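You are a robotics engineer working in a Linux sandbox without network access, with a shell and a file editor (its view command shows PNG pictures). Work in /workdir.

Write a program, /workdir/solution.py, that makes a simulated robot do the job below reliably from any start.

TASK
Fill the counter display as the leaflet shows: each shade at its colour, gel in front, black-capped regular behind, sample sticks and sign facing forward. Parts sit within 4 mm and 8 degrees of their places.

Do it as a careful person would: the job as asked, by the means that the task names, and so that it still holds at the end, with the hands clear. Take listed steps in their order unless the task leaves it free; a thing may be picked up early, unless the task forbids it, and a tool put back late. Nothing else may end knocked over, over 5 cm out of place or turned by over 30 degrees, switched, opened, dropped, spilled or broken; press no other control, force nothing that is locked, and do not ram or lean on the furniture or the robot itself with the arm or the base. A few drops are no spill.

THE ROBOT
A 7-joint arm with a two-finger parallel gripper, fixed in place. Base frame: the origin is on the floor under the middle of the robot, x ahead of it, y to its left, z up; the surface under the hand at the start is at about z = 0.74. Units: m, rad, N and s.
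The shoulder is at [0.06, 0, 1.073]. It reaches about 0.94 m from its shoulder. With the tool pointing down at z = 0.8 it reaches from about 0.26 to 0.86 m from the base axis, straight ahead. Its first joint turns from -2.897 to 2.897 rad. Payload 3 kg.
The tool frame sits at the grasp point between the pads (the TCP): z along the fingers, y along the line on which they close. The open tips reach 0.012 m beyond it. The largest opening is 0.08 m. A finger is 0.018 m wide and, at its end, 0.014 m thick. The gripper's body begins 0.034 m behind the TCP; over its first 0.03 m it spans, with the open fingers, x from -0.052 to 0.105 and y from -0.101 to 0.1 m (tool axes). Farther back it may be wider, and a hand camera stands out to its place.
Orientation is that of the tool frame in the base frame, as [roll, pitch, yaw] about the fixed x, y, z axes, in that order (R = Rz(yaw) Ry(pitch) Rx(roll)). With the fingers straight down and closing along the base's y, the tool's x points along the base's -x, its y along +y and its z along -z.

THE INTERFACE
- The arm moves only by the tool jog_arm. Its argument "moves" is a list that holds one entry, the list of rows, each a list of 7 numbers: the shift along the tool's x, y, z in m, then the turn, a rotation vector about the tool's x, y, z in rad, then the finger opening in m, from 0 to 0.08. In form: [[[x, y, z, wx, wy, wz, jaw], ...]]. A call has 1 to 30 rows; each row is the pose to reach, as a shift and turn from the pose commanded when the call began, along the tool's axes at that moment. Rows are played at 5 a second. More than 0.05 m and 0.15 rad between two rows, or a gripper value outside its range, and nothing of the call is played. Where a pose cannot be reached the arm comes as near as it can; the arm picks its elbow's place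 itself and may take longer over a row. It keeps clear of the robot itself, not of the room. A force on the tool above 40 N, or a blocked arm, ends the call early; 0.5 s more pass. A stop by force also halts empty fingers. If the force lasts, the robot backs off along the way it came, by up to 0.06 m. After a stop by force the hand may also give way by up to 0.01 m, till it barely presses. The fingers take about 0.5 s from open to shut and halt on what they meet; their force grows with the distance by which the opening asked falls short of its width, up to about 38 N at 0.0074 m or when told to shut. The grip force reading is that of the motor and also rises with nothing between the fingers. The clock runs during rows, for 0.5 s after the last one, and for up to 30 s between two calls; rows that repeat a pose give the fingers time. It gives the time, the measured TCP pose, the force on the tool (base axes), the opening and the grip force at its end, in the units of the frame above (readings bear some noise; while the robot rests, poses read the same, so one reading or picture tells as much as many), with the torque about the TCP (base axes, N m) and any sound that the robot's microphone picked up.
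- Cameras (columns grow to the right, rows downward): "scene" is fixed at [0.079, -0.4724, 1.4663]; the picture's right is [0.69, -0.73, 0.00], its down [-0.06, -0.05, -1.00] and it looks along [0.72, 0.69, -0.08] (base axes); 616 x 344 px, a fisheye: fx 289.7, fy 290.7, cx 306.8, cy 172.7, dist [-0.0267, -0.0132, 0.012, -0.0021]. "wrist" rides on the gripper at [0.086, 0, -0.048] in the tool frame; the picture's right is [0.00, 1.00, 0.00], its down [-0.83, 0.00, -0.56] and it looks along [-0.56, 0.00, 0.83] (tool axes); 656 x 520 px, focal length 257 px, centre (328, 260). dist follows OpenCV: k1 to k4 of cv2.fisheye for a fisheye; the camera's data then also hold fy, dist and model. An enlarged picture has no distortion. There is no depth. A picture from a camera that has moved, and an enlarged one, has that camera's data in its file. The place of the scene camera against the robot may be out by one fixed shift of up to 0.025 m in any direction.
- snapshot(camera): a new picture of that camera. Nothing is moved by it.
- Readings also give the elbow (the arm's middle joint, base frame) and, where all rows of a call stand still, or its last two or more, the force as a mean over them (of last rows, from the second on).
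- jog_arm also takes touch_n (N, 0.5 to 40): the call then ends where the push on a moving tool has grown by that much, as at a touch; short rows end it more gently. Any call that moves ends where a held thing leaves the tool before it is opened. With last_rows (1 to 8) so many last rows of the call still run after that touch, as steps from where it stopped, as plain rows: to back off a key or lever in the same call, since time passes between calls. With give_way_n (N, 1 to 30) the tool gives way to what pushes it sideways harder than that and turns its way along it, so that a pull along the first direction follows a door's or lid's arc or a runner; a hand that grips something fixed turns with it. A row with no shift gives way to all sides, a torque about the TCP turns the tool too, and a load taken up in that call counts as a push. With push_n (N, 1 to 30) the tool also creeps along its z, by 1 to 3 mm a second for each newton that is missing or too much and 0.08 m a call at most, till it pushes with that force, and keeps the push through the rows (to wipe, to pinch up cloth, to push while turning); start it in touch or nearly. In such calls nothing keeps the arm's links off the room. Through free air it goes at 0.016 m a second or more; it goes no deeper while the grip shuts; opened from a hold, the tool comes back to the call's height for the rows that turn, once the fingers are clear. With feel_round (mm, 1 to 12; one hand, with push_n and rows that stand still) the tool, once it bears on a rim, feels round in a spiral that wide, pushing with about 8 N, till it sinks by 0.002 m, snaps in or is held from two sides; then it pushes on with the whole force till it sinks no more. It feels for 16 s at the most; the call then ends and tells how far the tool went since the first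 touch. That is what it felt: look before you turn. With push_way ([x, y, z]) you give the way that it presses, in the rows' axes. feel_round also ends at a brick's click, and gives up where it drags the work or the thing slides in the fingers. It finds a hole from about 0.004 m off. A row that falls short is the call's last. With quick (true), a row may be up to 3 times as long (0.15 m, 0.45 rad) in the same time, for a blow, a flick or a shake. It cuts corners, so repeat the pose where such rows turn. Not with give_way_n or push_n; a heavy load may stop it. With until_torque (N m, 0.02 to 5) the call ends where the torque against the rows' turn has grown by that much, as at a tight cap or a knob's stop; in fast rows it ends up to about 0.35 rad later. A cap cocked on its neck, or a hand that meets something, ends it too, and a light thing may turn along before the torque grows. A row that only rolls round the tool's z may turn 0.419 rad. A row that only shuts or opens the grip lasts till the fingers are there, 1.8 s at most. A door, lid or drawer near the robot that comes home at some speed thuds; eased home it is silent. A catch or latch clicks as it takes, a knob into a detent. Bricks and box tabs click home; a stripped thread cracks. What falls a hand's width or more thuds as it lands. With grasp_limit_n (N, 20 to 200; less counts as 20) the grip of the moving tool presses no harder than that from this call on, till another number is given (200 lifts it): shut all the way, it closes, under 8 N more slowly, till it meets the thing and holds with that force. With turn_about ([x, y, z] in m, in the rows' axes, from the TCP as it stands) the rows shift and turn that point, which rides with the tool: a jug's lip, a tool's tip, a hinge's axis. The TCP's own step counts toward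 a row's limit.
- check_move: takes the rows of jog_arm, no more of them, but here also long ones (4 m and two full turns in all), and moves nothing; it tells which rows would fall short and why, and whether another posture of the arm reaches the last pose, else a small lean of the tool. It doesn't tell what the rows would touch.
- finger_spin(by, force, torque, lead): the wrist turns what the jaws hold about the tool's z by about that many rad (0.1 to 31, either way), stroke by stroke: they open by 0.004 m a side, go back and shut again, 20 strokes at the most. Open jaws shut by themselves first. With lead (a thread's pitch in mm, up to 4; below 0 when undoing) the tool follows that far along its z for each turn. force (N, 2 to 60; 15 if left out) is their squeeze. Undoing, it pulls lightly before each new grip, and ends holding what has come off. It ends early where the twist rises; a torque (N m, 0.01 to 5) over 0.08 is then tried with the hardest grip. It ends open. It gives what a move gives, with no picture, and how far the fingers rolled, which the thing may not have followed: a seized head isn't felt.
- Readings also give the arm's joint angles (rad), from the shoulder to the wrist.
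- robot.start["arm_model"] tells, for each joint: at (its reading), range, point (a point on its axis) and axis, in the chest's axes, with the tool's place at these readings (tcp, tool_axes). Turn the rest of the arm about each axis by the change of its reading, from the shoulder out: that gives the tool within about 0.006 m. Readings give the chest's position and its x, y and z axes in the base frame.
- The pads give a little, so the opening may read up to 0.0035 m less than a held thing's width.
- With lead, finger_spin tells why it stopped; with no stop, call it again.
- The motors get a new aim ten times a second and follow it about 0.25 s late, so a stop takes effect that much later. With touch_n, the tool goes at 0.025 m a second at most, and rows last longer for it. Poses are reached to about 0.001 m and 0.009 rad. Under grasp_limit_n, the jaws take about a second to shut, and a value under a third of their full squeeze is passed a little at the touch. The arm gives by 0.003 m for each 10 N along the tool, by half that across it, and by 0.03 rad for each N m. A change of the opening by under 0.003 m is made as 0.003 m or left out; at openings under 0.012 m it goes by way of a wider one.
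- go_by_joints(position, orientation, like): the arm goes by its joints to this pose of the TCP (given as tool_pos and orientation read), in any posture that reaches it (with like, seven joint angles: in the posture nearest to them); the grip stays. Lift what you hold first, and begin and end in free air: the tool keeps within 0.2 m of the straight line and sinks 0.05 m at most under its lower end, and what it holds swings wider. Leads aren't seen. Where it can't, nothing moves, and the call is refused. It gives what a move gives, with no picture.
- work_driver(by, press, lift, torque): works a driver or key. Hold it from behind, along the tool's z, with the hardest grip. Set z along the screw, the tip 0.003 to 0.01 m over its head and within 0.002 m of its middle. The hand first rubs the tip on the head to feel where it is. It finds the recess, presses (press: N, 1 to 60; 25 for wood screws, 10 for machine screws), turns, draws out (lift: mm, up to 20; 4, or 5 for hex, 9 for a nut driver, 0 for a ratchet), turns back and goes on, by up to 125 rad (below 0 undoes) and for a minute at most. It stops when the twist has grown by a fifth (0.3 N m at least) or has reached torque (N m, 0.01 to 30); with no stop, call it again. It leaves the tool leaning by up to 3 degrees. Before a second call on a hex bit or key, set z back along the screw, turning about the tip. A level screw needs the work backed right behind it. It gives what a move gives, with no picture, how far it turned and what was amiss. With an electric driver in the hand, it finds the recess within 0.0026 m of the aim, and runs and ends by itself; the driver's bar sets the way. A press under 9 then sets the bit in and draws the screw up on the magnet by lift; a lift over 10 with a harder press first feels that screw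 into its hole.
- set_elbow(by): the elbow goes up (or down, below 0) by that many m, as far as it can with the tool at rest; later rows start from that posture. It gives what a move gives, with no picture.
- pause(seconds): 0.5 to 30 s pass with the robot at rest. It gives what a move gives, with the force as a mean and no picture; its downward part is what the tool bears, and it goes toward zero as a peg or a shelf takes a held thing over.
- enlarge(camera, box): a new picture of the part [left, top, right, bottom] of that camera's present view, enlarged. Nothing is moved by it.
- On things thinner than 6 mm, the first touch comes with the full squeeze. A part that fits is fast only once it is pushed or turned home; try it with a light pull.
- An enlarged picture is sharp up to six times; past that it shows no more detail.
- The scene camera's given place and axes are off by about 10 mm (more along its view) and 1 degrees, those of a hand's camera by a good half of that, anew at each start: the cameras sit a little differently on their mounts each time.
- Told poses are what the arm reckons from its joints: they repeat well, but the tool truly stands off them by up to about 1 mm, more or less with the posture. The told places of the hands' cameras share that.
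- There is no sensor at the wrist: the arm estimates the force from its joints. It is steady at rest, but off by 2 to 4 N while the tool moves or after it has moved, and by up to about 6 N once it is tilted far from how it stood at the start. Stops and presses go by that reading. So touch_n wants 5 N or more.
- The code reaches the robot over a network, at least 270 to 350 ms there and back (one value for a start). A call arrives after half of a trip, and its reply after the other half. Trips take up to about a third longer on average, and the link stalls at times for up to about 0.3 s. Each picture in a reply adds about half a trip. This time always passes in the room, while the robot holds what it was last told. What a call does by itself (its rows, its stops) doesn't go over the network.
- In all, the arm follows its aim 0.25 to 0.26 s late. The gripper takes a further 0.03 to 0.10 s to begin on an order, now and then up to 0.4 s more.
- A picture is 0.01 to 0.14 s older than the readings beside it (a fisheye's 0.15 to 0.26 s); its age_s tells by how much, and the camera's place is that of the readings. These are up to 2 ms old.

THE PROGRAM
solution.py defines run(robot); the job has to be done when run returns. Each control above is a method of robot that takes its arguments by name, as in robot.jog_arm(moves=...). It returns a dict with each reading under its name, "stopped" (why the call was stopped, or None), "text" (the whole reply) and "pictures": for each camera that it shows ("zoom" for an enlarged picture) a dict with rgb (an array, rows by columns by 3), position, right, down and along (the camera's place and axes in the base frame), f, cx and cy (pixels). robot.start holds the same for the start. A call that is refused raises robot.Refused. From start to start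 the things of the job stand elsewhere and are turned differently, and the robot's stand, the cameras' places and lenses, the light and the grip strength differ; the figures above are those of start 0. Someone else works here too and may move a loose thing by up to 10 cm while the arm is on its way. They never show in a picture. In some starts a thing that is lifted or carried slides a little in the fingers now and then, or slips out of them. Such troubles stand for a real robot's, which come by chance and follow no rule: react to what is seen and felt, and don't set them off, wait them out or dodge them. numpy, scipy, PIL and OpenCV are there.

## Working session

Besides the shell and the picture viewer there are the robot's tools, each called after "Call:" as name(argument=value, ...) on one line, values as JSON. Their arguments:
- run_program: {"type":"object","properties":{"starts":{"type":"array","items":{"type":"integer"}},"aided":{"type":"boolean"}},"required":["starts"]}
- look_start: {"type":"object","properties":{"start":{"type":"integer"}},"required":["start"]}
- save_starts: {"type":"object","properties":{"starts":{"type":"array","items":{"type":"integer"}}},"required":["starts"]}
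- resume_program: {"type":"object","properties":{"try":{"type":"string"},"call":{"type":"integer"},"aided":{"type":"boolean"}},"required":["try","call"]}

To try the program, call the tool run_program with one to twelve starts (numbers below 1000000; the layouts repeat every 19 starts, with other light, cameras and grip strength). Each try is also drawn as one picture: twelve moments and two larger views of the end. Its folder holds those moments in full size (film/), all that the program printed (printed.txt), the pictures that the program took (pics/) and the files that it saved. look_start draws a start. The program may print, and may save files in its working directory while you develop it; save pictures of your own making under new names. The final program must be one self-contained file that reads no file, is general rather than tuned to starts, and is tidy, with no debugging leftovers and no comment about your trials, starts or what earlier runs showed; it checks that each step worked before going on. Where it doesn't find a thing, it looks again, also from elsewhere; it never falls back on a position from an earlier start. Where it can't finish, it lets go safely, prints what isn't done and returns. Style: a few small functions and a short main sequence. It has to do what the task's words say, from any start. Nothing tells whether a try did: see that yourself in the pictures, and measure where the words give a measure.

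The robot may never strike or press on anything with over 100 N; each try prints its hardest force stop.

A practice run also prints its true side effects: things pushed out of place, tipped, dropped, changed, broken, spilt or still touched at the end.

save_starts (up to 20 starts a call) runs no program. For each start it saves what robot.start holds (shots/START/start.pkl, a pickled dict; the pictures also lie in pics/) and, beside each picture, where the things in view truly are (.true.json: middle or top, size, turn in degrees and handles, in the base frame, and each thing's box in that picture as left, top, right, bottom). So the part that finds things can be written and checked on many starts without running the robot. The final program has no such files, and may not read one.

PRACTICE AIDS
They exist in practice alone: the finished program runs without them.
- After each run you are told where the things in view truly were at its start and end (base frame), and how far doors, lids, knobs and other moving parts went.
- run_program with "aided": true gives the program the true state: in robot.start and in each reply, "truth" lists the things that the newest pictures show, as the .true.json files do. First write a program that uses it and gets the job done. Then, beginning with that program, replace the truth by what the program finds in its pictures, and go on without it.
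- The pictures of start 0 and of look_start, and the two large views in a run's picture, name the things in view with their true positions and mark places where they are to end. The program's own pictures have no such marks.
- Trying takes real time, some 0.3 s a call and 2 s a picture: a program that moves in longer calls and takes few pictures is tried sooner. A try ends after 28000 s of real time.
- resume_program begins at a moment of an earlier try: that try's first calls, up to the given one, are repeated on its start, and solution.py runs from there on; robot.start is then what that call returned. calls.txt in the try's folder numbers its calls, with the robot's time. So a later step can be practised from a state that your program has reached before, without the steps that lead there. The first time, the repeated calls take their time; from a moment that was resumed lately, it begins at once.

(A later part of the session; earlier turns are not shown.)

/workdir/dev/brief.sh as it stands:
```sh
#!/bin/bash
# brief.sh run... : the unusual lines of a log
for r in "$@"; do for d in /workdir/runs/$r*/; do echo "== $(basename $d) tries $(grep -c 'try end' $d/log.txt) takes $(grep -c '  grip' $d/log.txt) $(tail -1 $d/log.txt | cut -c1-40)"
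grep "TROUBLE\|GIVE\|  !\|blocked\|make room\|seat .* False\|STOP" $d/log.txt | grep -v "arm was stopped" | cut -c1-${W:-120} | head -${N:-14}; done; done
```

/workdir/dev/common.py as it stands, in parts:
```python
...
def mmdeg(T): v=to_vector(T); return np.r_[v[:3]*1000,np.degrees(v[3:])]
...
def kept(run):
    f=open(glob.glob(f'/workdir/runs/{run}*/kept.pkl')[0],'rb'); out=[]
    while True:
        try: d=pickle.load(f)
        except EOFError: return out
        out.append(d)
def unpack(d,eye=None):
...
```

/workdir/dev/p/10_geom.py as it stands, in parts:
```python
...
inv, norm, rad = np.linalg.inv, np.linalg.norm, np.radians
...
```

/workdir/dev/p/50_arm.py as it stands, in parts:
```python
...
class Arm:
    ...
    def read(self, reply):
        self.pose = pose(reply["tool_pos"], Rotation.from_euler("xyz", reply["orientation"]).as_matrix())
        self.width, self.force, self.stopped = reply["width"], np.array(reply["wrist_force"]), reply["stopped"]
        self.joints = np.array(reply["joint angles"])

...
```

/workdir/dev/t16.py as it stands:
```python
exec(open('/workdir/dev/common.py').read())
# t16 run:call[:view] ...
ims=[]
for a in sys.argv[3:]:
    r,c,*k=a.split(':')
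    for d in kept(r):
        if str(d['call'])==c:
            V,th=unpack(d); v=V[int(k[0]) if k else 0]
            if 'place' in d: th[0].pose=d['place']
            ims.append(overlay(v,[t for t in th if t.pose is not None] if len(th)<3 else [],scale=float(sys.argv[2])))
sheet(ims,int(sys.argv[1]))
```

Call:
run_program(starts=[20,21,22,23,24,25], aided=true)

```text
start 20: the program ran to its end; ended at 740 s after 334 calls; force stops 0; side effects: none; picture: runs/012_start20/film.png
truly, at the start (base frame, m): stepped counter display middle [0.611, 0.343, 0.774], turned -45.0 degrees; pink gel tester middle [0.665, 0.119, 0.779], turned 77.0 degrees; pink regular tester middle [0.513, 0.534, 0.79], turned -45.0 degrees; pink sample stick middle [0.873, 0.282, 0.798], turned -45.0 degrees; orange gel tester middle [0.769, 0.116, 0.787], turned 130.0 degrees; orange regular tester middle [0.422, 0.532, 0.79], turned -11.0 degrees; orange sample stick middle [0.551, 0.605, 0.798], turned -45.0 degrees; yellow gel tester middle [0.353, 0.318, 0.779], turned -139.0 degrees; yellow regular tester middle [0.718, -0.008, 0.782], turned 66.0 degrees; yellow sample stick middle [0.904, 0.252, 0.798], turned -45.0 degrees; green gel tester middle [0.468, 0.578, 0.787], turned -79.0 degrees; green regular tester middle [0.864, 0.189, 0.79], turned 121.0 degrees; green sample stick middle [0.581, 0.574, 0.798], turned -45.0 degrees; blue gel tester middle [0.429, 0.432, 0.787], turned -151.0 degrees; blue regular tester middle [0.803, 0.244, 0.79], turned -28.0 degrees; blue sample stick middle [0.52, 0.635, 0.798], turned -45.0 degrees
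truly, at the end (base frame, m): stepped counter display middle [0.611, 0.343, 0.774], turned -45.0 degrees; pink gel tester middle [0.495, 0.382, 0.797], turned 3.0 degrees; pink regular tester middle [0.528, 0.415, 0.818], turned 14.0 degrees; pink sample stick middle [0.558, 0.444, 0.834], turned -45.0 degrees; orange gel tester middle [0.526, 0.35, 0.797], turned 100.0 degrees; orange regular tester middle [0.56, 0.384, 0.818], turned -146.0 degrees; orange sample stick middle [0.589, 0.413, 0.834], turned -45.0 degrees; yellow gel tester middle [0.557, 0.319, 0.797], turned 101.0 degrees; yellow regular tester middle [0.591, 0.353, 0.818], turned 5.0 degrees; yellow sample stick middle [0.62, 0.382, 0.834], turned -45.0 degrees; green gel tester middle [0.588, 0.288, 0.797], turned 161.0 degrees; green regular tester middle [0.622, 0.322, 0.818], turned -163.0 degrees; green sample stick middle [0.651, 0.351, 0.834], turned -45.0 degrees; blue gel tester middle [0.62, 0.257, 0.797], turned -75.0 degrees; blue regular tester middle [0.653, 0.29, 0.818], turned -43.0 degrees; blue sample stick middle [0.682, 0.32, 0.834], turned -45.0 degrees
The display is filled.

start 21: the program ran to its end; ended at 809 s after 365 calls; force stops 0; side effects: none; picture: runs/012_start21/film.png
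truly, at the start (base frame, m): stepped counter display middle [0.541, 0.413, 0.774], turned -45.0 degrees; pink gel tester middle [0.636, 0.209, 0.787], turned -151.0 degrees; pink regular tester middle [0.442, 0.605, 0.79], turned -45.0 degrees; pink sample stick middle [0.803, 0.353, 0.798], turned -45.0 degrees; orange gel tester middle [0.795, 0.169, 0.779], turned -135.0 degrees; orange regular tester middle [0.351, 0.603, 0.79], turned -11.0 degrees; orange sample stick middle [0.48, 0.675, 0.798], turned -45.0 degrees; yellow gel tester middle [0.334, 0.429, 0.779], turned 165.0 degrees; yellow regular tester middle [0.722, 0.108, 0.782], turned -11.0 degrees; yellow sample stick middle [0.833, 0.322, 0.798], turned -45.0 degrees; green gel tester middle [0.336, 0.71, 0.761], turned -131.0 degrees; green regular tester middle [0.831, 0.207, 0.782], turned -30.0 degrees; green sample stick middle [0.511, 0.645, 0.798], turned -45.0 degrees; blue gel tester middle [0.396, 0.559, 0.787], turned -62.0 degrees; blue regular tester middle [0.732, 0.315, 0.79], turned -28.0 degrees; blue sample stick middle [0.45, 0.706, 0.798], turned -45.0 degrees
truly, at the end (base frame, m): stepped counter display middle [0.541, 0.413, 0.774], turned -45.0 degrees; pink gel tester middle [0.423, 0.452, 0.797], turned 134.0 degrees; pink regular tester middle [0.457, 0.486, 0.818], turned 14.0 degrees; pink sample stick middle [0.486, 0.515, 0.834], turned -45.0 degrees; orange gel tester middle [0.455, 0.421, 0.797], turned -165.0 degrees; orange regular tester middle [0.488, 0.454, 0.818], turned -26.0 degrees; orange sample stick middle [0.517, 0.484, 0.834], turned -45.0 degrees; yellow gel tester middle [0.486, 0.389, 0.797], turned 60.0 degrees; yellow regular tester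 middle [0.519, 0.424, 0.818], turned 63.0 degrees; yellow sample stick middle [0.548, 0.453, 0.834], turned -45.0 degrees; green gel tester middle [0.516, 0.358, 0.797], turned 130.0 degrees; green regular tester middle [0.55, 0.392, 0.818], turned -30.0 degrees; green sample stick middle [0.58, 0.422, 0.834], turned -45.0 degrees; blue gel tester middle [0.548, 0.327, 0.797], turned 28.0 degrees; blue regular tester middle [0.581, 0.361, 0.818], turned -43.0 degrees; blue sample stick middle [0.611, 0.391, 0.834], turned -45.0 degrees
The display is filled.

start 22: the program ran to its end; ended at 1090 s after 481 calls; force stops 0; side effects: none; picture: runs/012_start22/film.png
truly, at the start (base frame, m): stepped counter display middle [0.541, 0.413, 0.774], turned -45.0 degrees; pink gel tester middle [0.608, 0.136, 0.779], turned -62.0 degrees; pink regular tester middle [0.442, 0.605, 0.79], turned -45.0 degrees; pink sample stick middle [0.803, 0.353, 0.798], turned -45.0 degrees; orange gel tester middle [0.729, 0.11, 0.779], turned 3.0 degrees; orange regular tester middle [0.296, 0.682, 0.754], turned 9.0 degrees; orange sample stick middle [0.48, 0.675, 0.798], turned -45.0 degrees; yellow gel tester middle [0.305, 0.403, 0.779], turned -94.0 degrees; yellow regular tester middle [0.67, 0.081, 0.782], turned -96.0 degrees; yellow sample stick middle [0.833, 0.322, 0.798], turned -45.0 degrees; green gel tester middle [0.418, 0.667, 0.787], turned 84.0 degrees; green regular tester middle [0.776, 0.27, 0.79], turned -62.0 degrees; green sample stick middle [0.511, 0.645, 0.798], turned -45.0 degrees; blue gel tester middle [0.396, 0.559, 0.787], turned -62.0 degrees; blue regular tester middle [0.732, 0.315, 0.79], turned -28.0 degrees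; blue sample stick middle [0.45, 0.706, 0.798], turned -45.0 degrees
truly, at the end (base frame, m): stepped counter display middle [0.541, 0.413, 0.774], turned -45.0 degrees; pink gel tester middle [0.423, 0.452, 0.797], turned -137.0 degrees; pink regular tester middle [0.457, 0.486, 0.818], turned 14.0 degrees; pink sample stick middle [0.487, 0.515, 0.834], turned -45.0 degrees; orange gel tester middle [0.454, 0.421, 0.797], turned 78.0 degrees; orange regular tester middle [0.488, 0.454, 0.818], turned -86.0 degrees; orange sample stick middle [0.518, 0.483, 0.834], turned -45.0 degrees; yellow gel tester middle [0.485, 0.39, 0.797], turned 176.0 degrees; yellow regular tester middle [0.519, 0.423, 0.818], turned -125.0 degrees; yellow sample stick middle [0.549, 0.453, 0.834], turned -45.0 degrees; green gel tester middle [0.517, 0.358, 0.797], turned 143.0 degrees; green regular tester middle [0.551, 0.392, 0.818], turned 28.0 degrees; green sample stick middle [0.58, 0.422, 0.834], turned -45.0 degrees; blue gel tester middle [0.548, 0.327, 0.797], turned 13.0 degrees; blue regular tester middle [0.581, 0.361, 0.818], turned -44.0 degrees; blue sample stick middle [0.611, 0.39, 0.834], turned -45.0 degrees
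purple gel: the arm was stopped (stopped in row 5: the held thing left the tool; the commanded pose is now the measured one)
The display is filled.

start 23: the program ran to its end; ended at 1679 s after 770 calls; force stops 0; side effects: none; picture: runs/012_start23/film.png
truly, at the start (base frame, m): stepped counter display middle [0.624, -0.186, 0.774], turned -91.0 degrees; pink gel tester middle [0.62, -0.391, 0.787], turned -91.0 degrees; pink regular tester middle [0.694, 0.018, 0.79], turned -91.0 degrees; pink sample stick middle [0.762, -0.417, 0.798], turned -91.0 degrees; orange gel tester middle [0.44, -0.513, 0.779], turned 145.0 degrees; orange regular tester middle [0.632, 0.095, 0.79], turned 15.0 degrees; orange sample stick middle [0.771, 0.039, 0.798], turned -91.0 degrees; yellow gel tester middle [0.564, 0.02, 0.787], turned -125.0 degrees; yellow regular tester middle [0.632, -0.536, 0.782], turned 179.0 degrees; yellow sample stick middle [0.761, -0.46, 0.798], turned -91.0 degrees; green gel tester middle [0.699, 0.104, 0.787], turned -126.0 degrees; green regular tester middle [0.693, -0.544, 0.782], turned -25.0 degrees; green sample stick middle [0.77, -0.004, 0.798], turned -91.0 degrees; blue gel tester middle [0.632, 0.009, 0.787], turned -24.0 degrees; blue regular tester middle [0.685, -0.392, 0.79], turned -74.0 degrees; blue sample stick middle [0.772, 0.082, 0.798], turned -91.0 degrees
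truly, at the end (base frame, m): stepped counter display middle [0.624, -0.186, 0.774], turned -91.0 degrees; pink gel tester middle [0.572, -0.075, 0.797], turned -167.0 degrees; pink regular tester middle [0.62, -0.075, 0.818], turned 165.0 degrees; pink sample stick middle [0.659, -0.077, 0.834], turned -91.0 degrees; orange gel tester middle [0.571, -0.119, 0.797], turned 115.0 degrees; orange regular tester middle [0.618, -0.12, 0.818], turned -89.0 degrees; orange sample stick middle [0.655, -0.121, 0.834], turned -91.0 degrees; yellow gel tester middle [0.57, -0.163, 0.797], turned -65.0 degrees; yellow regular tester middle [0.618, -0.164, 0.818], turned 179.0 degrees; yellow sample stick middle [0.655, -0.164, 0.834], turned -91.0 degrees; green gel tester middle [0.569, -0.207, 0.797], turned 159.0 degrees; green regular tester middle [0.616, -0.208, 0.818], turned 21.0 degrees; green sample stick middle [0.657, -0.209, 0.834], turned -91.0 degrees; blue gel tester middle [0.568, -0.251, 0.797], turned 81.0 degrees; blue regular tester middle [0.616, -0.252, 0.818], turned -104.0 degrees; blue sample stick middle [0.652, -0.253, 0.834], turned -91.0 degrees
solution.py:272: RuntimeWarning: invalid value encountered in divide
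  samples = points[side] + steps[side] * ((stations - run[side]) / np.diff(run)[side])[:, None]
solution.py:220: RuntimeWarning: invalid value encountered in cast
  index = np.rint(pixels).astype(int)
sign: the arm was stopped (stopped in row 20: the arm was blocked (hand on something outside); the commanded pose is now the measured one)
sign: the sign does not go in
Not done: sign

start 24: the program ran to its end; ended at 778 s after 347 calls; force stops 0; side effects: none; picture: runs/012_start24/film.png
truly, at the start (base frame, m): stepped counter display middle [0.625, -0.09, 0.774], turned -90.0 degrees; pink gel tester middle [0.665, -0.417, 0.779], turned -28.0 degrees; pink regular tester middle [0.69, 0.115, 0.79], turned -90.0 degrees; pink sample stick middle [0.767, -0.318, 0.798], turned -90.0 degrees; orange gel tester middle [0.483, -0.447, 0.779], turned -4.0 degrees; orange regular tester middle [0.652, 0.196, 0.79], turned 64.0 degrees; orange sample stick middle [0.767, 0.138, 0.798], turned -90.0 degrees; yellow gel tester middle [0.56, 0.115, 0.787], turned -124.0 degrees; yellow regular tester middle [0.631, -0.355, 0.79], turned 162.0 degrees; yellow sample stick middle [0.767, -0.361, 0.798], turned -90.0 degrees; green gel tester middle [0.724, 0.178, 0.787], turned 46.0 degrees; green regular tester middle [0.69, -0.358, 0.79], turned -107.0 degrees; green sample stick middle [0.767, 0.095, 0.798], turned -90.0 degrees; blue gel tester middle [0.625, 0.115, 0.787], turned -107.0 degrees; blue regular tester middle [0.69, -0.295, 0.79], turned -73.0 degrees; blue sample stick middle [0.767, 0.181, 0.798], turned -90.0 degrees
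truly, at the end (base frame, m): stepped counter display middle [0.625, -0.09, 0.774], turned -90.0 degrees; pink gel tester middle [0.569, 0.02, 0.797], turned -12.0 degrees; pink regular tester middle [0.617, 0.021, 0.818], turned -31.0 degrees; pink sample stick middle [0.658, 0.02, 0.834], turned -90.0 degrees; orange gel tester middle [0.569, -0.024, 0.797], turned -64.0 degrees; orange regular tester middle [0.617, -0.023, 0.818], turned -26.0 degrees; orange sample stick middle [0.658, -0.023, 0.834], turned -90.0 degrees; yellow gel tester middle [0.569, -0.068, 0.797], turned -64.0 degrees; yellow regular tester middle [0.617, -0.068, 0.818], turned 133.0 degrees; yellow sample stick middle [0.658, -0.067, 0.834], turned -90.0 degrees; green gel tester middle [0.569, -0.112, 0.797], turned 77.0 degrees; green regular tester middle [0.618, -0.112, 0.818], turned -108.0 degrees; green sample stick middle [0.658, -0.112, 0.834], turned -90.0 degrees; blue gel tester middle [0.569, -0.156, 0.797], turned -2.0 degrees; blue regular tester middle [0.618, -0.156, 0.818], turned -88.0 degrees; blue sample stick middle [0.658, -0.155, 0.834], turned -90.0 degrees
solution.py:1202: RuntimeWarning: invalid value encountered in arccos
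  z=T[:3,2]; return '(%.0f %.0f %.0f h%.0f t%.0f>%.0f)'%(*T[:3,3]*1000,np.degrees(np.arctan2(-T[1,1],-T[0,1])),np.degrees(np.arccos(-z[2])),np.degrees(np.arctan2(-z[0],z[1])))
sign: the arm was stopped (stopped in row 15: the arm was blocked; the commanded pose is now the measured one)
The display is filled.

start 25: the program ran to its end; ended at 1039 s after 479 calls; force stops 0; side effects: none; picture: runs/012_start25/film.png
truly, at the start (base frame, m): stepped counter display middle [0.625, -0.14, 0.774], turned -90.0 degrees; pink gel tester middle [0.448, -0.386, 0.779], turned -134.0 degrees; pink regular tester middle [0.69, 0.065, 0.79], turned -90.0 degrees; pink sample stick middle [0.767, -0.368, 0.798], turned -90.0 degrees; orange gel tester middle [0.629, -0.43, 0.787], turned -95.0 degrees; orange regular tester middle [0.464, 0.007, 0.782], turned 105.0 degrees; orange sample stick middle [0.767, 0.088, 0.798], turned -90.0 degrees; yellow gel tester middle [0.56, 0.065, 0.787], turned -124.0 degrees; yellow regular tester middle [0.554, -0.513, 0.756], turned -179.0 degrees; yellow sample stick middle [0.767, -0.411, 0.798], turned -90.0 degrees; green gel tester middle [0.734, 0.227, 0.756], turned -1.0 degrees; green regular tester middle [0.689, -0.429, 0.79], turned 24.0 degrees; green sample stick middle [0.767, 0.045, 0.798], turned -90.0 degrees; blue gel tester middle [0.625, 0.065, 0.787], turned -107.0 degrees; blue regular tester middle [0.69, -0.345, 0.79], turned -73.0 degrees; blue sample stick middle [0.767, 0.131, 0.798], turned -90.0 degrees
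truly, at the end (base frame, m): stepped counter display middle [0.625, -0.14, 0.774], turned -90.0 degrees; pink gel tester middle [0.569, -0.029, 0.797], turned 151.0 degrees; pink regular tester middle [0.618, -0.029, 0.818], turned -30.0 degrees; pink sample stick middle [0.658, -0.029, 0.834], turned -90.0 degrees; orange gel tester middle [0.57, -0.073, 0.797], turned -170.0 degrees; orange regular tester middle [0.617, -0.074, 0.818], turned -31.0 degrees; orange sample stick middle [0.658, -0.074, 0.834], turned -90.0 degrees; yellow gel tester middle [0.569, -0.118, 0.797], turned 101.0 degrees; yellow regular tester middle [0.617, -0.118, 0.818], turned -76.0 degrees; yellow sample stick middle [0.658, -0.118, 0.834], turned -90.0 degrees; green gel tester middle [0.735, 0.227, 0.756], turned -4.0 degrees; green regular tester middle [0.617, -0.162, 0.818], turned 25.0 degrees; green sample stick middle [0.658, -0.162, 0.834], turned -90.0 degrees; blue gel tester middle [0.569, -0.206, 0.797], turned -47.0 degrees; blue regular tester middle [0.617, -0.206, 0.818], turned -148.0 degrees; blue sample stick middle [0.658, -0.205, 0.834], turned -90.0 degrees
green gel: the hand met something on its way to the green gel
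Not done: green gel
```

```bash
cd /workdir; dev/brief.sh 012_; sed -n 1,26p runs/012_start23/log.txt | cut -c1-150; grep -n -B3 -A3 "blocked" runs/012_start24/log.txt | cut -c1-150 | head -20
```

```text
== 012_start20 tries 21 takes 19 [334] end cpu 39.15
== 012_start21 tries 21 takes 21 [365] end cpu 39.56
== 012_start22 tries 19 takes 29 [481] end cpu 55.98
[390]   ! jog_arm stopped in row 5: the held thing left the tool; the commanded pose is now the measured one []
== 012_start23 tries 76 takes 21 [770] end cpu 148.47
[75]   ! jog_arm stopped in row 20: the arm was blocked (hand on something outside); the commanded pose is now the measu
[216] TROUBLE the sign does not go in
[362] GIVE UP sign
[736] GIVE UP sign
[762] GIVE UP sign
== 012_start24 tries 20 takes 19 [347] end cpu 39.40
[21]   ! jog_arm stopped in row 15: the arm was blocked; the commanded pose is now the measured one []
== 012_start25 tries 18 takes 29 [479] end cpu 61.02
[383]   blocked [ 0.13 -4.31 -6.86  0.04 -0.09  0.01] [-0.8  3.6  4.4] stopped in row 11: the force o
[383] TROUBLE the hand met something on its way to the green gel
[398] GIVE UP green gel
[466] GIVE UP green gel
[473] GIVE UP green gel
[17] display [ 645.55 -188.43  746.04    0.04   -0.07  -90.79] 0.13 eye [  4.29   3.57 -12.43  -0.03  -0.25  -0.33]
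[35] display [ 644.51 -184.65  736.37    0.05    0.01  -91.36] 0.15 eye [ 2.15 -2.26 -9.83  0.59  0.04  0.44]
[53] display [ 644.23 -172.16  738.5     0.03   -0.03  -91.72] 0.11 eye [ -0.32  -4.62 -12.32   0.6    0.38   1.01]
[71] display [ 625.28 -186.61  740.65   -0.05    0.02  -91.18] 0.83 eye [ 2.95 -5.18  9.94  0.52 -0.14  0.15]
[71]   display 0.83 [-0.01 -0.05 -0.03]
[71]   found purple regular 0.51 [ 199.33 -127.09   18.9    88.83   -0.02    0.09]
[71]   found orange gel 0.56 [ 330.8  -177.36   -0.4     0.02    0.01   -0.  ]
[71]   found yellow gel 0.62 [-204.96  -64.43    7.97   -0.01   -0.01   -0.  ]
[72] unwind [ 0.08  0.77 -1.21  1.38  0.78  1.38 -0.66]
[73]    to [ 0.08  0.77 -1.21  1.38  0.78  1.38 -0.66] [ -49.15 -281.45    0.33    1.15   -5.7    24.5 ]
[73] sign 0.00 take (75 153 134 h90 t1>-1) leave (75 67 170 h90 t0>-171)
[75]   ! jog_arm stopped in row 20: the arm was blocked (hand on something outside); the commanded pose is now the measured one []
[75] TROUBLE the arm was stopped (stopped in row 20: the arm was blocked (hand on something outside); the commanded pose is now the measured one)
[87]   display 0.76 [ 0.05  0.01 -0.1 ]
[87]   found purple regular 0.62 [ 199.29 -126.75   18.78   90.45   -0.26   -0.08]
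[87]   found orange gel 0.62 [ 331.2  -177.22   -0.41    0.03    0.02   -0.  ]
[87]   found yellow gel 0.62 [-204.92  -64.52    7.97   -0.01   -0.01   -0.  ]
[88] unwind [ 0.08  0.75 -1.17  1.37  0.74  1.37 -0.65]
[89]    to [-0.4  -0.1   0.03  2.11  0.01  1.13 -0.35] [ 0.26 -0.41 -0.03 -0.1  -0.    0.11]
[89] sign 0.00 take (75 151 134 h90 t2>1) leave (75 68 170 h90 t0>-173)
[92]   look 0.94 [ 0.5  -2.59  0.14 -1.47 -0.25  0.06]
[95]   grip 3.00 [-2.7  0.7  3.5] [-0.43  0.92  0.12  1.18 -0.12  1.05 -1.85]
[98]   held 0.68 [-1.2   0.33 -0.42 -0.21 -0.11 -0.41]
[98]   display 0.92 [-0.24  0.31 -0.6 ]
[100]   try end [-0.08  0.09  0.52 -0.12 -0.18  0.02] [-1.6 -0.5  7.9]
[103]   held 0.74 [-0.55  0.22 -0.52 -0.05  0.47 -0.36]
3-[18] unwind [ 0.41  0.49 -1.2   1.7   0.53  1.19 -0.52]
4-[19]    to [ 0.21 -0.2  -0.37  2.2  -0.08  1.13 -0.11] [ 0.16  0.29 -0.61 -0.01 -0.23  0.23]
5-[19] sign 0.00 take (75 152 134 h90 t1>8) leave (75 68 170 h90 tnan>83)
6:[21]   ! jog_arm stopped in row 15: the arm was blocked; the commanded pose is now the measured one []
7:[21] TROUBLE the arm was stopped (stopped in row 15: the arm was blocked; the commanded pose is now the measured one)
8-[33]   display 0.76 [0.09 0.06 0.1 ]
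9-[33] sign 0.00 take (75 152 134 h90 t1>10) leave (75 67 170 h90 t0>46)
10-[36]   look 0.97 [ 1.16 -1.33 -0.02 -0.8  -0.45 -0.02]
```

```bash
cd /workdir; grep -n -A3 "green gel [0-9]" runs/012_start25/log.txt | grep -v "seat\|display" | cut -c1-140 | head -24; ls runs/012_start23/film; sed -n 18,32p runs/012_start23/calls.txt | tr '\n' ';'
```

```text
5:[17]   found green gel 0.71 [-328.54  108.06   17.44   69.17  -71.29  -70.29]
6-[17] sign 0.00 take (75 153 134 h90 t0>13) leave (75 67 170 h90 t0>-108)
7-[20]   look 0.98 [-0.58 -0.77  0.31 -0.12  0.19  0.04]
8-[23]   grip 3.00 [-1.  -0.1  0.6] [-0.15  0.87 -0.2   1.28  0.18  1.01 -1.95]
--
179:[377] green gel 9.95 take (-391 110 25 h89 t24>-4) leave (56 -196 23 h73 t24>-19)
180-[381]   look 0.95 [-0.36  0.18 -0.18 -0.92  0.33  1.2 ]
181-[383]   blocked [ 0.13 -4.31 -6.86  0.04 -0.09  0.01] [-0.8  3.6  4.4] stopped in row 11: the force o
182-[383] TROUBLE the hand met something on its way to the green gel
--
202:[398]   found green gel 0.71 [-328.47  107.62   17.35   67.63  -73.63  -70.74]
203-[398] GIVE UP green gel
204-[398] blue gel 0.01 take (-205 1 75 h-60 t8>-60) leave (66 -56 85 h-0 t8>0)
205-[401]   look 0.87 [ 0.2  -0.14  0.17  0.    0.15  0.  ]
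--
238:[438]   found green gel 0.67 [-329.16  107.65   17.17   67.57  -74.21  -71.13]
241-[438] yellow regular 0.30 take (342 -222 17 h47 t50>-133) leave (242 -243 69 h30 t40>30)
--
272:[473]   found green gel 0.69 [-329.37  107.68   17.02   67.79  -74.36  -71.05]
275-[473] GIVE UP green gel
--
293:[479]   found green gel 0.66 [-328.96  107.74   17.24   67.78  -74.14  -71.07]
296-[479] end cpu 61.02
00_0s.png
01_50s.png
02_89s.png
03_168s.png
04_269s.png
05_372s.png
06_577s.png
07_773s.png
08_959s.png
09_1185s.png
10_1384s.png
11_1679s.png
18 37.6 s jog_arm;19 38.0 s snapshot;20 43.0 s jog_arm;21 43.4 s snapshot;22 49.6 s jog_arm;23 50.1 s snapshot;24 54.8 s jog_arm;25 55.2 s snapshot;26 57.4 s jog_arm;27 57.8 s snapshot;28 60.5 s jog_arm;29 60.9 s snapshot;30 63.4 s jog_arm;31 63.8 s snapshot;32 68.1 s jog_arm;
```

```bash
cd /workdir; cat > dev/t18.py <<'E'
exec(open('/workdir/dev/common.py').read())
for r in sys.argv[1:]:
    K=kept(r); F=[d for d in K if d['tag']=='survey'][0]['things'][0][2]
    for d in K:
        if d['tag']=='trouble':
            V,_=unpack(d); T=inv(F)@V[0].tool; print(r,d['call'],mmdeg(T)[:3],'heading',np.degrees(np.arctan2(-T[1,1],-T[0,1])),'z',T[:3,2])
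E
python3 dev/t18.py 012_start23 012_start24 012_start25; python3 dev/t16.py 3 0.7 012_start23:76 012_start24:22 012_start25:384 012_start23:17:0 012_start23:17:3 012_start23:98; sed -n 70,77p runs/012_start23/calls.txt | tr '\n' ';';  sed -n 17,23p runs/012_start24/calls.txt | tr '\n' ';'
```

```text
012_start23 76 [ 82.35 137.36 356.75] heading 89.13024471648707 z [ 0.    0.02 -1.  ]
012_start23 217 [ 76.84  70.12 192.46] heading 87.83408149623575 z [-0.52  0.06 -0.85]
012_start24 22 [ 70.87 134.77 357.2 ] heading 87.41993762798153 z [ 0.  0. -1.]
012_start25 384 [-389.26  111.5    34.21] heading 88.49319772505456 z [ 0.01  0.39 -0.92]
70 149.4 s jog_arm;71 149.9 s snapshot;72 168.1 s jog_arm;73 169.1 s check_move;74 175.0 s jog_arm;75 175.4 s snapshot;76 177.0 s jog_arm;77 182.1 s jog_arm;17 31.7 s snapshot;18 41.7 s jog_arm;19 44.1 s go_by_joints;20 44.6 s check_move;21 49.3 s jog_arm;22 49.6 s snapshot;23 51.1 s jog_arm;
```

View /workdir/dev/m.png

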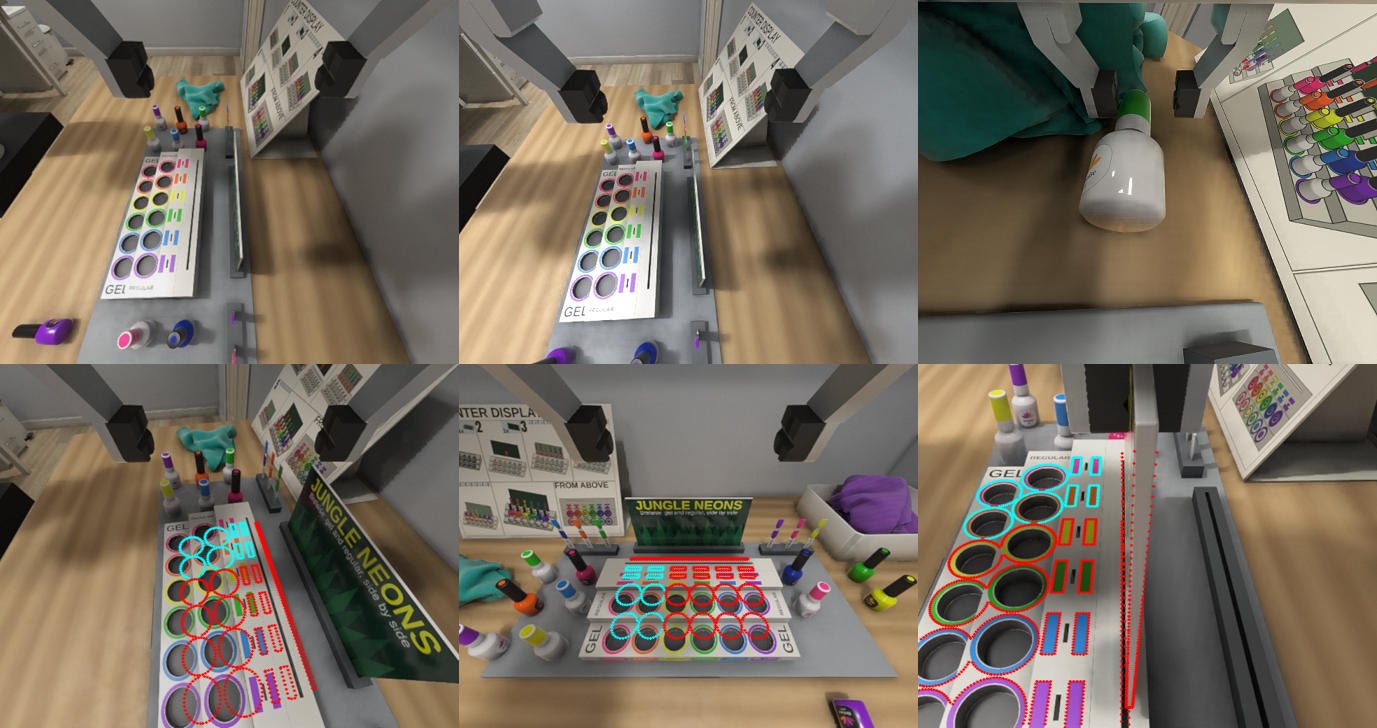

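```bash
cd /workdir; cat shots/9/pics/000_scene.json | head -c 700; echo; python3 - <<'E'
from PIL import Image
a=Image.open('/workdir/shots/9/pics/000_scene.png').convert('RGB'); a.resize((1232,688),Image.BICUBIC).save('/workdir/dev/m.png')
E
sed -n 20,60p runs/012_start23/log.txt | cut -c1-90 | grep -v display | head -24
```

```text
{"position": [0.434, -0.4932, 1.4492], "right": [0.1986, -0.9801, 0.0], "down": [-0.4941, -0.1001, -0.8636], "along": [0.8464, 0.1715, -0.5042], "f": 289.7, "cx": 306.8, "cy": 172.7, "fy": 290.7, "dist": [-0.0267, -0.0132, 0.012, -0.0021], "model": "fisheye", "age_s": 0.166}
[89] sign 0.00 take (75 151 134 h90 t2>1) leave (75 68 170 h90 t0>-173)
[92]   look 0.94 [ 0.5  -2.59  0.14 -1.47 -0.25  0.06]
[95]   grip 3.00 [-2.7  0.7  3.5] [-0.43  0.92  0.12  1.18 -0.12  1.05 -1.85]
[98]   held 0.68 [-1.2   0.33 -0.42 -0.21 -0.11 -0.41]
[100]   try end [-0.08  0.09  0.52 -0.12 -0.18  0.02] [-1.6 -0.5  7.9]
[103]   held 0.74 [-0.55  0.22 -0.52 -0.05  0.47 -0.36]
[105]   try end [ 0.94  1.51  0.85  0.31 -0.36 -0.11] [-1.9  1.7  8.1]
[108]   held 0.62 [ 0.98  0.24  0.04 -0.75  7.74 -0.11]
[110]   try end [ 0.01  0.64  4.52 -0.27 -0.22  0.01] [-1.4  1.1 13.6]
[113]   held 0.46 [ 0.52  0.17 -0.39 -0.4   2.09 -0.17]
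[115]   try end [ 0.17  1.22  4.83  0.28 -0.21  0.01] [-4.  -0.3 15.2]
[118]   held 0.44 [ 1.1  -0.03 -0.81 -0.34 -1.12 -0.04]
[120]   try end [ 0.01  1.63  5.41  0.11 -0.14  0.18] [-3.9  2.8 19.9]
[123]   held 0.40 [ 0.67  0.03 -0.86 -0.23  0.89 -0.24]
[125]   try end [ 0.95  1.43  5.25 -0.05 -0.53 -0.12] [-4.5  0.6 22.7]
[128]   held 0.41 [-0.88  0.4  -0.3  -0.2  16.42  0.15]
[130]   try end [-0.8   0.83  5.76  0.17  0.65 -0.08] [-4.3 -2.7 23.2]
[133]   held 0.43 [ 1.53  0.03 -0.33 -0.53  1.31  0.07]
[135]   try end [0.24 0.81 3.69 0.15 0.26 0.09] [-3.3 -0.4 12. ]
[138]   held 0.40 [ 0.  0.  0. -0.  0. -0.]
[140]   try end [0.75 0.89 3.46 0.04 0.18 0.15] [-2.7  1.2 13.2]
[143]   held 0.40 [ 0.  0. -0.  0. -0.  0.]
[145]   try end [0.08 0.61 3.86 0.16 0.36 0.08] [-2.5 -0.2 12.5]
[148]   held 0.40 [ 0.  0.  0. -0.  0.  0.]
```

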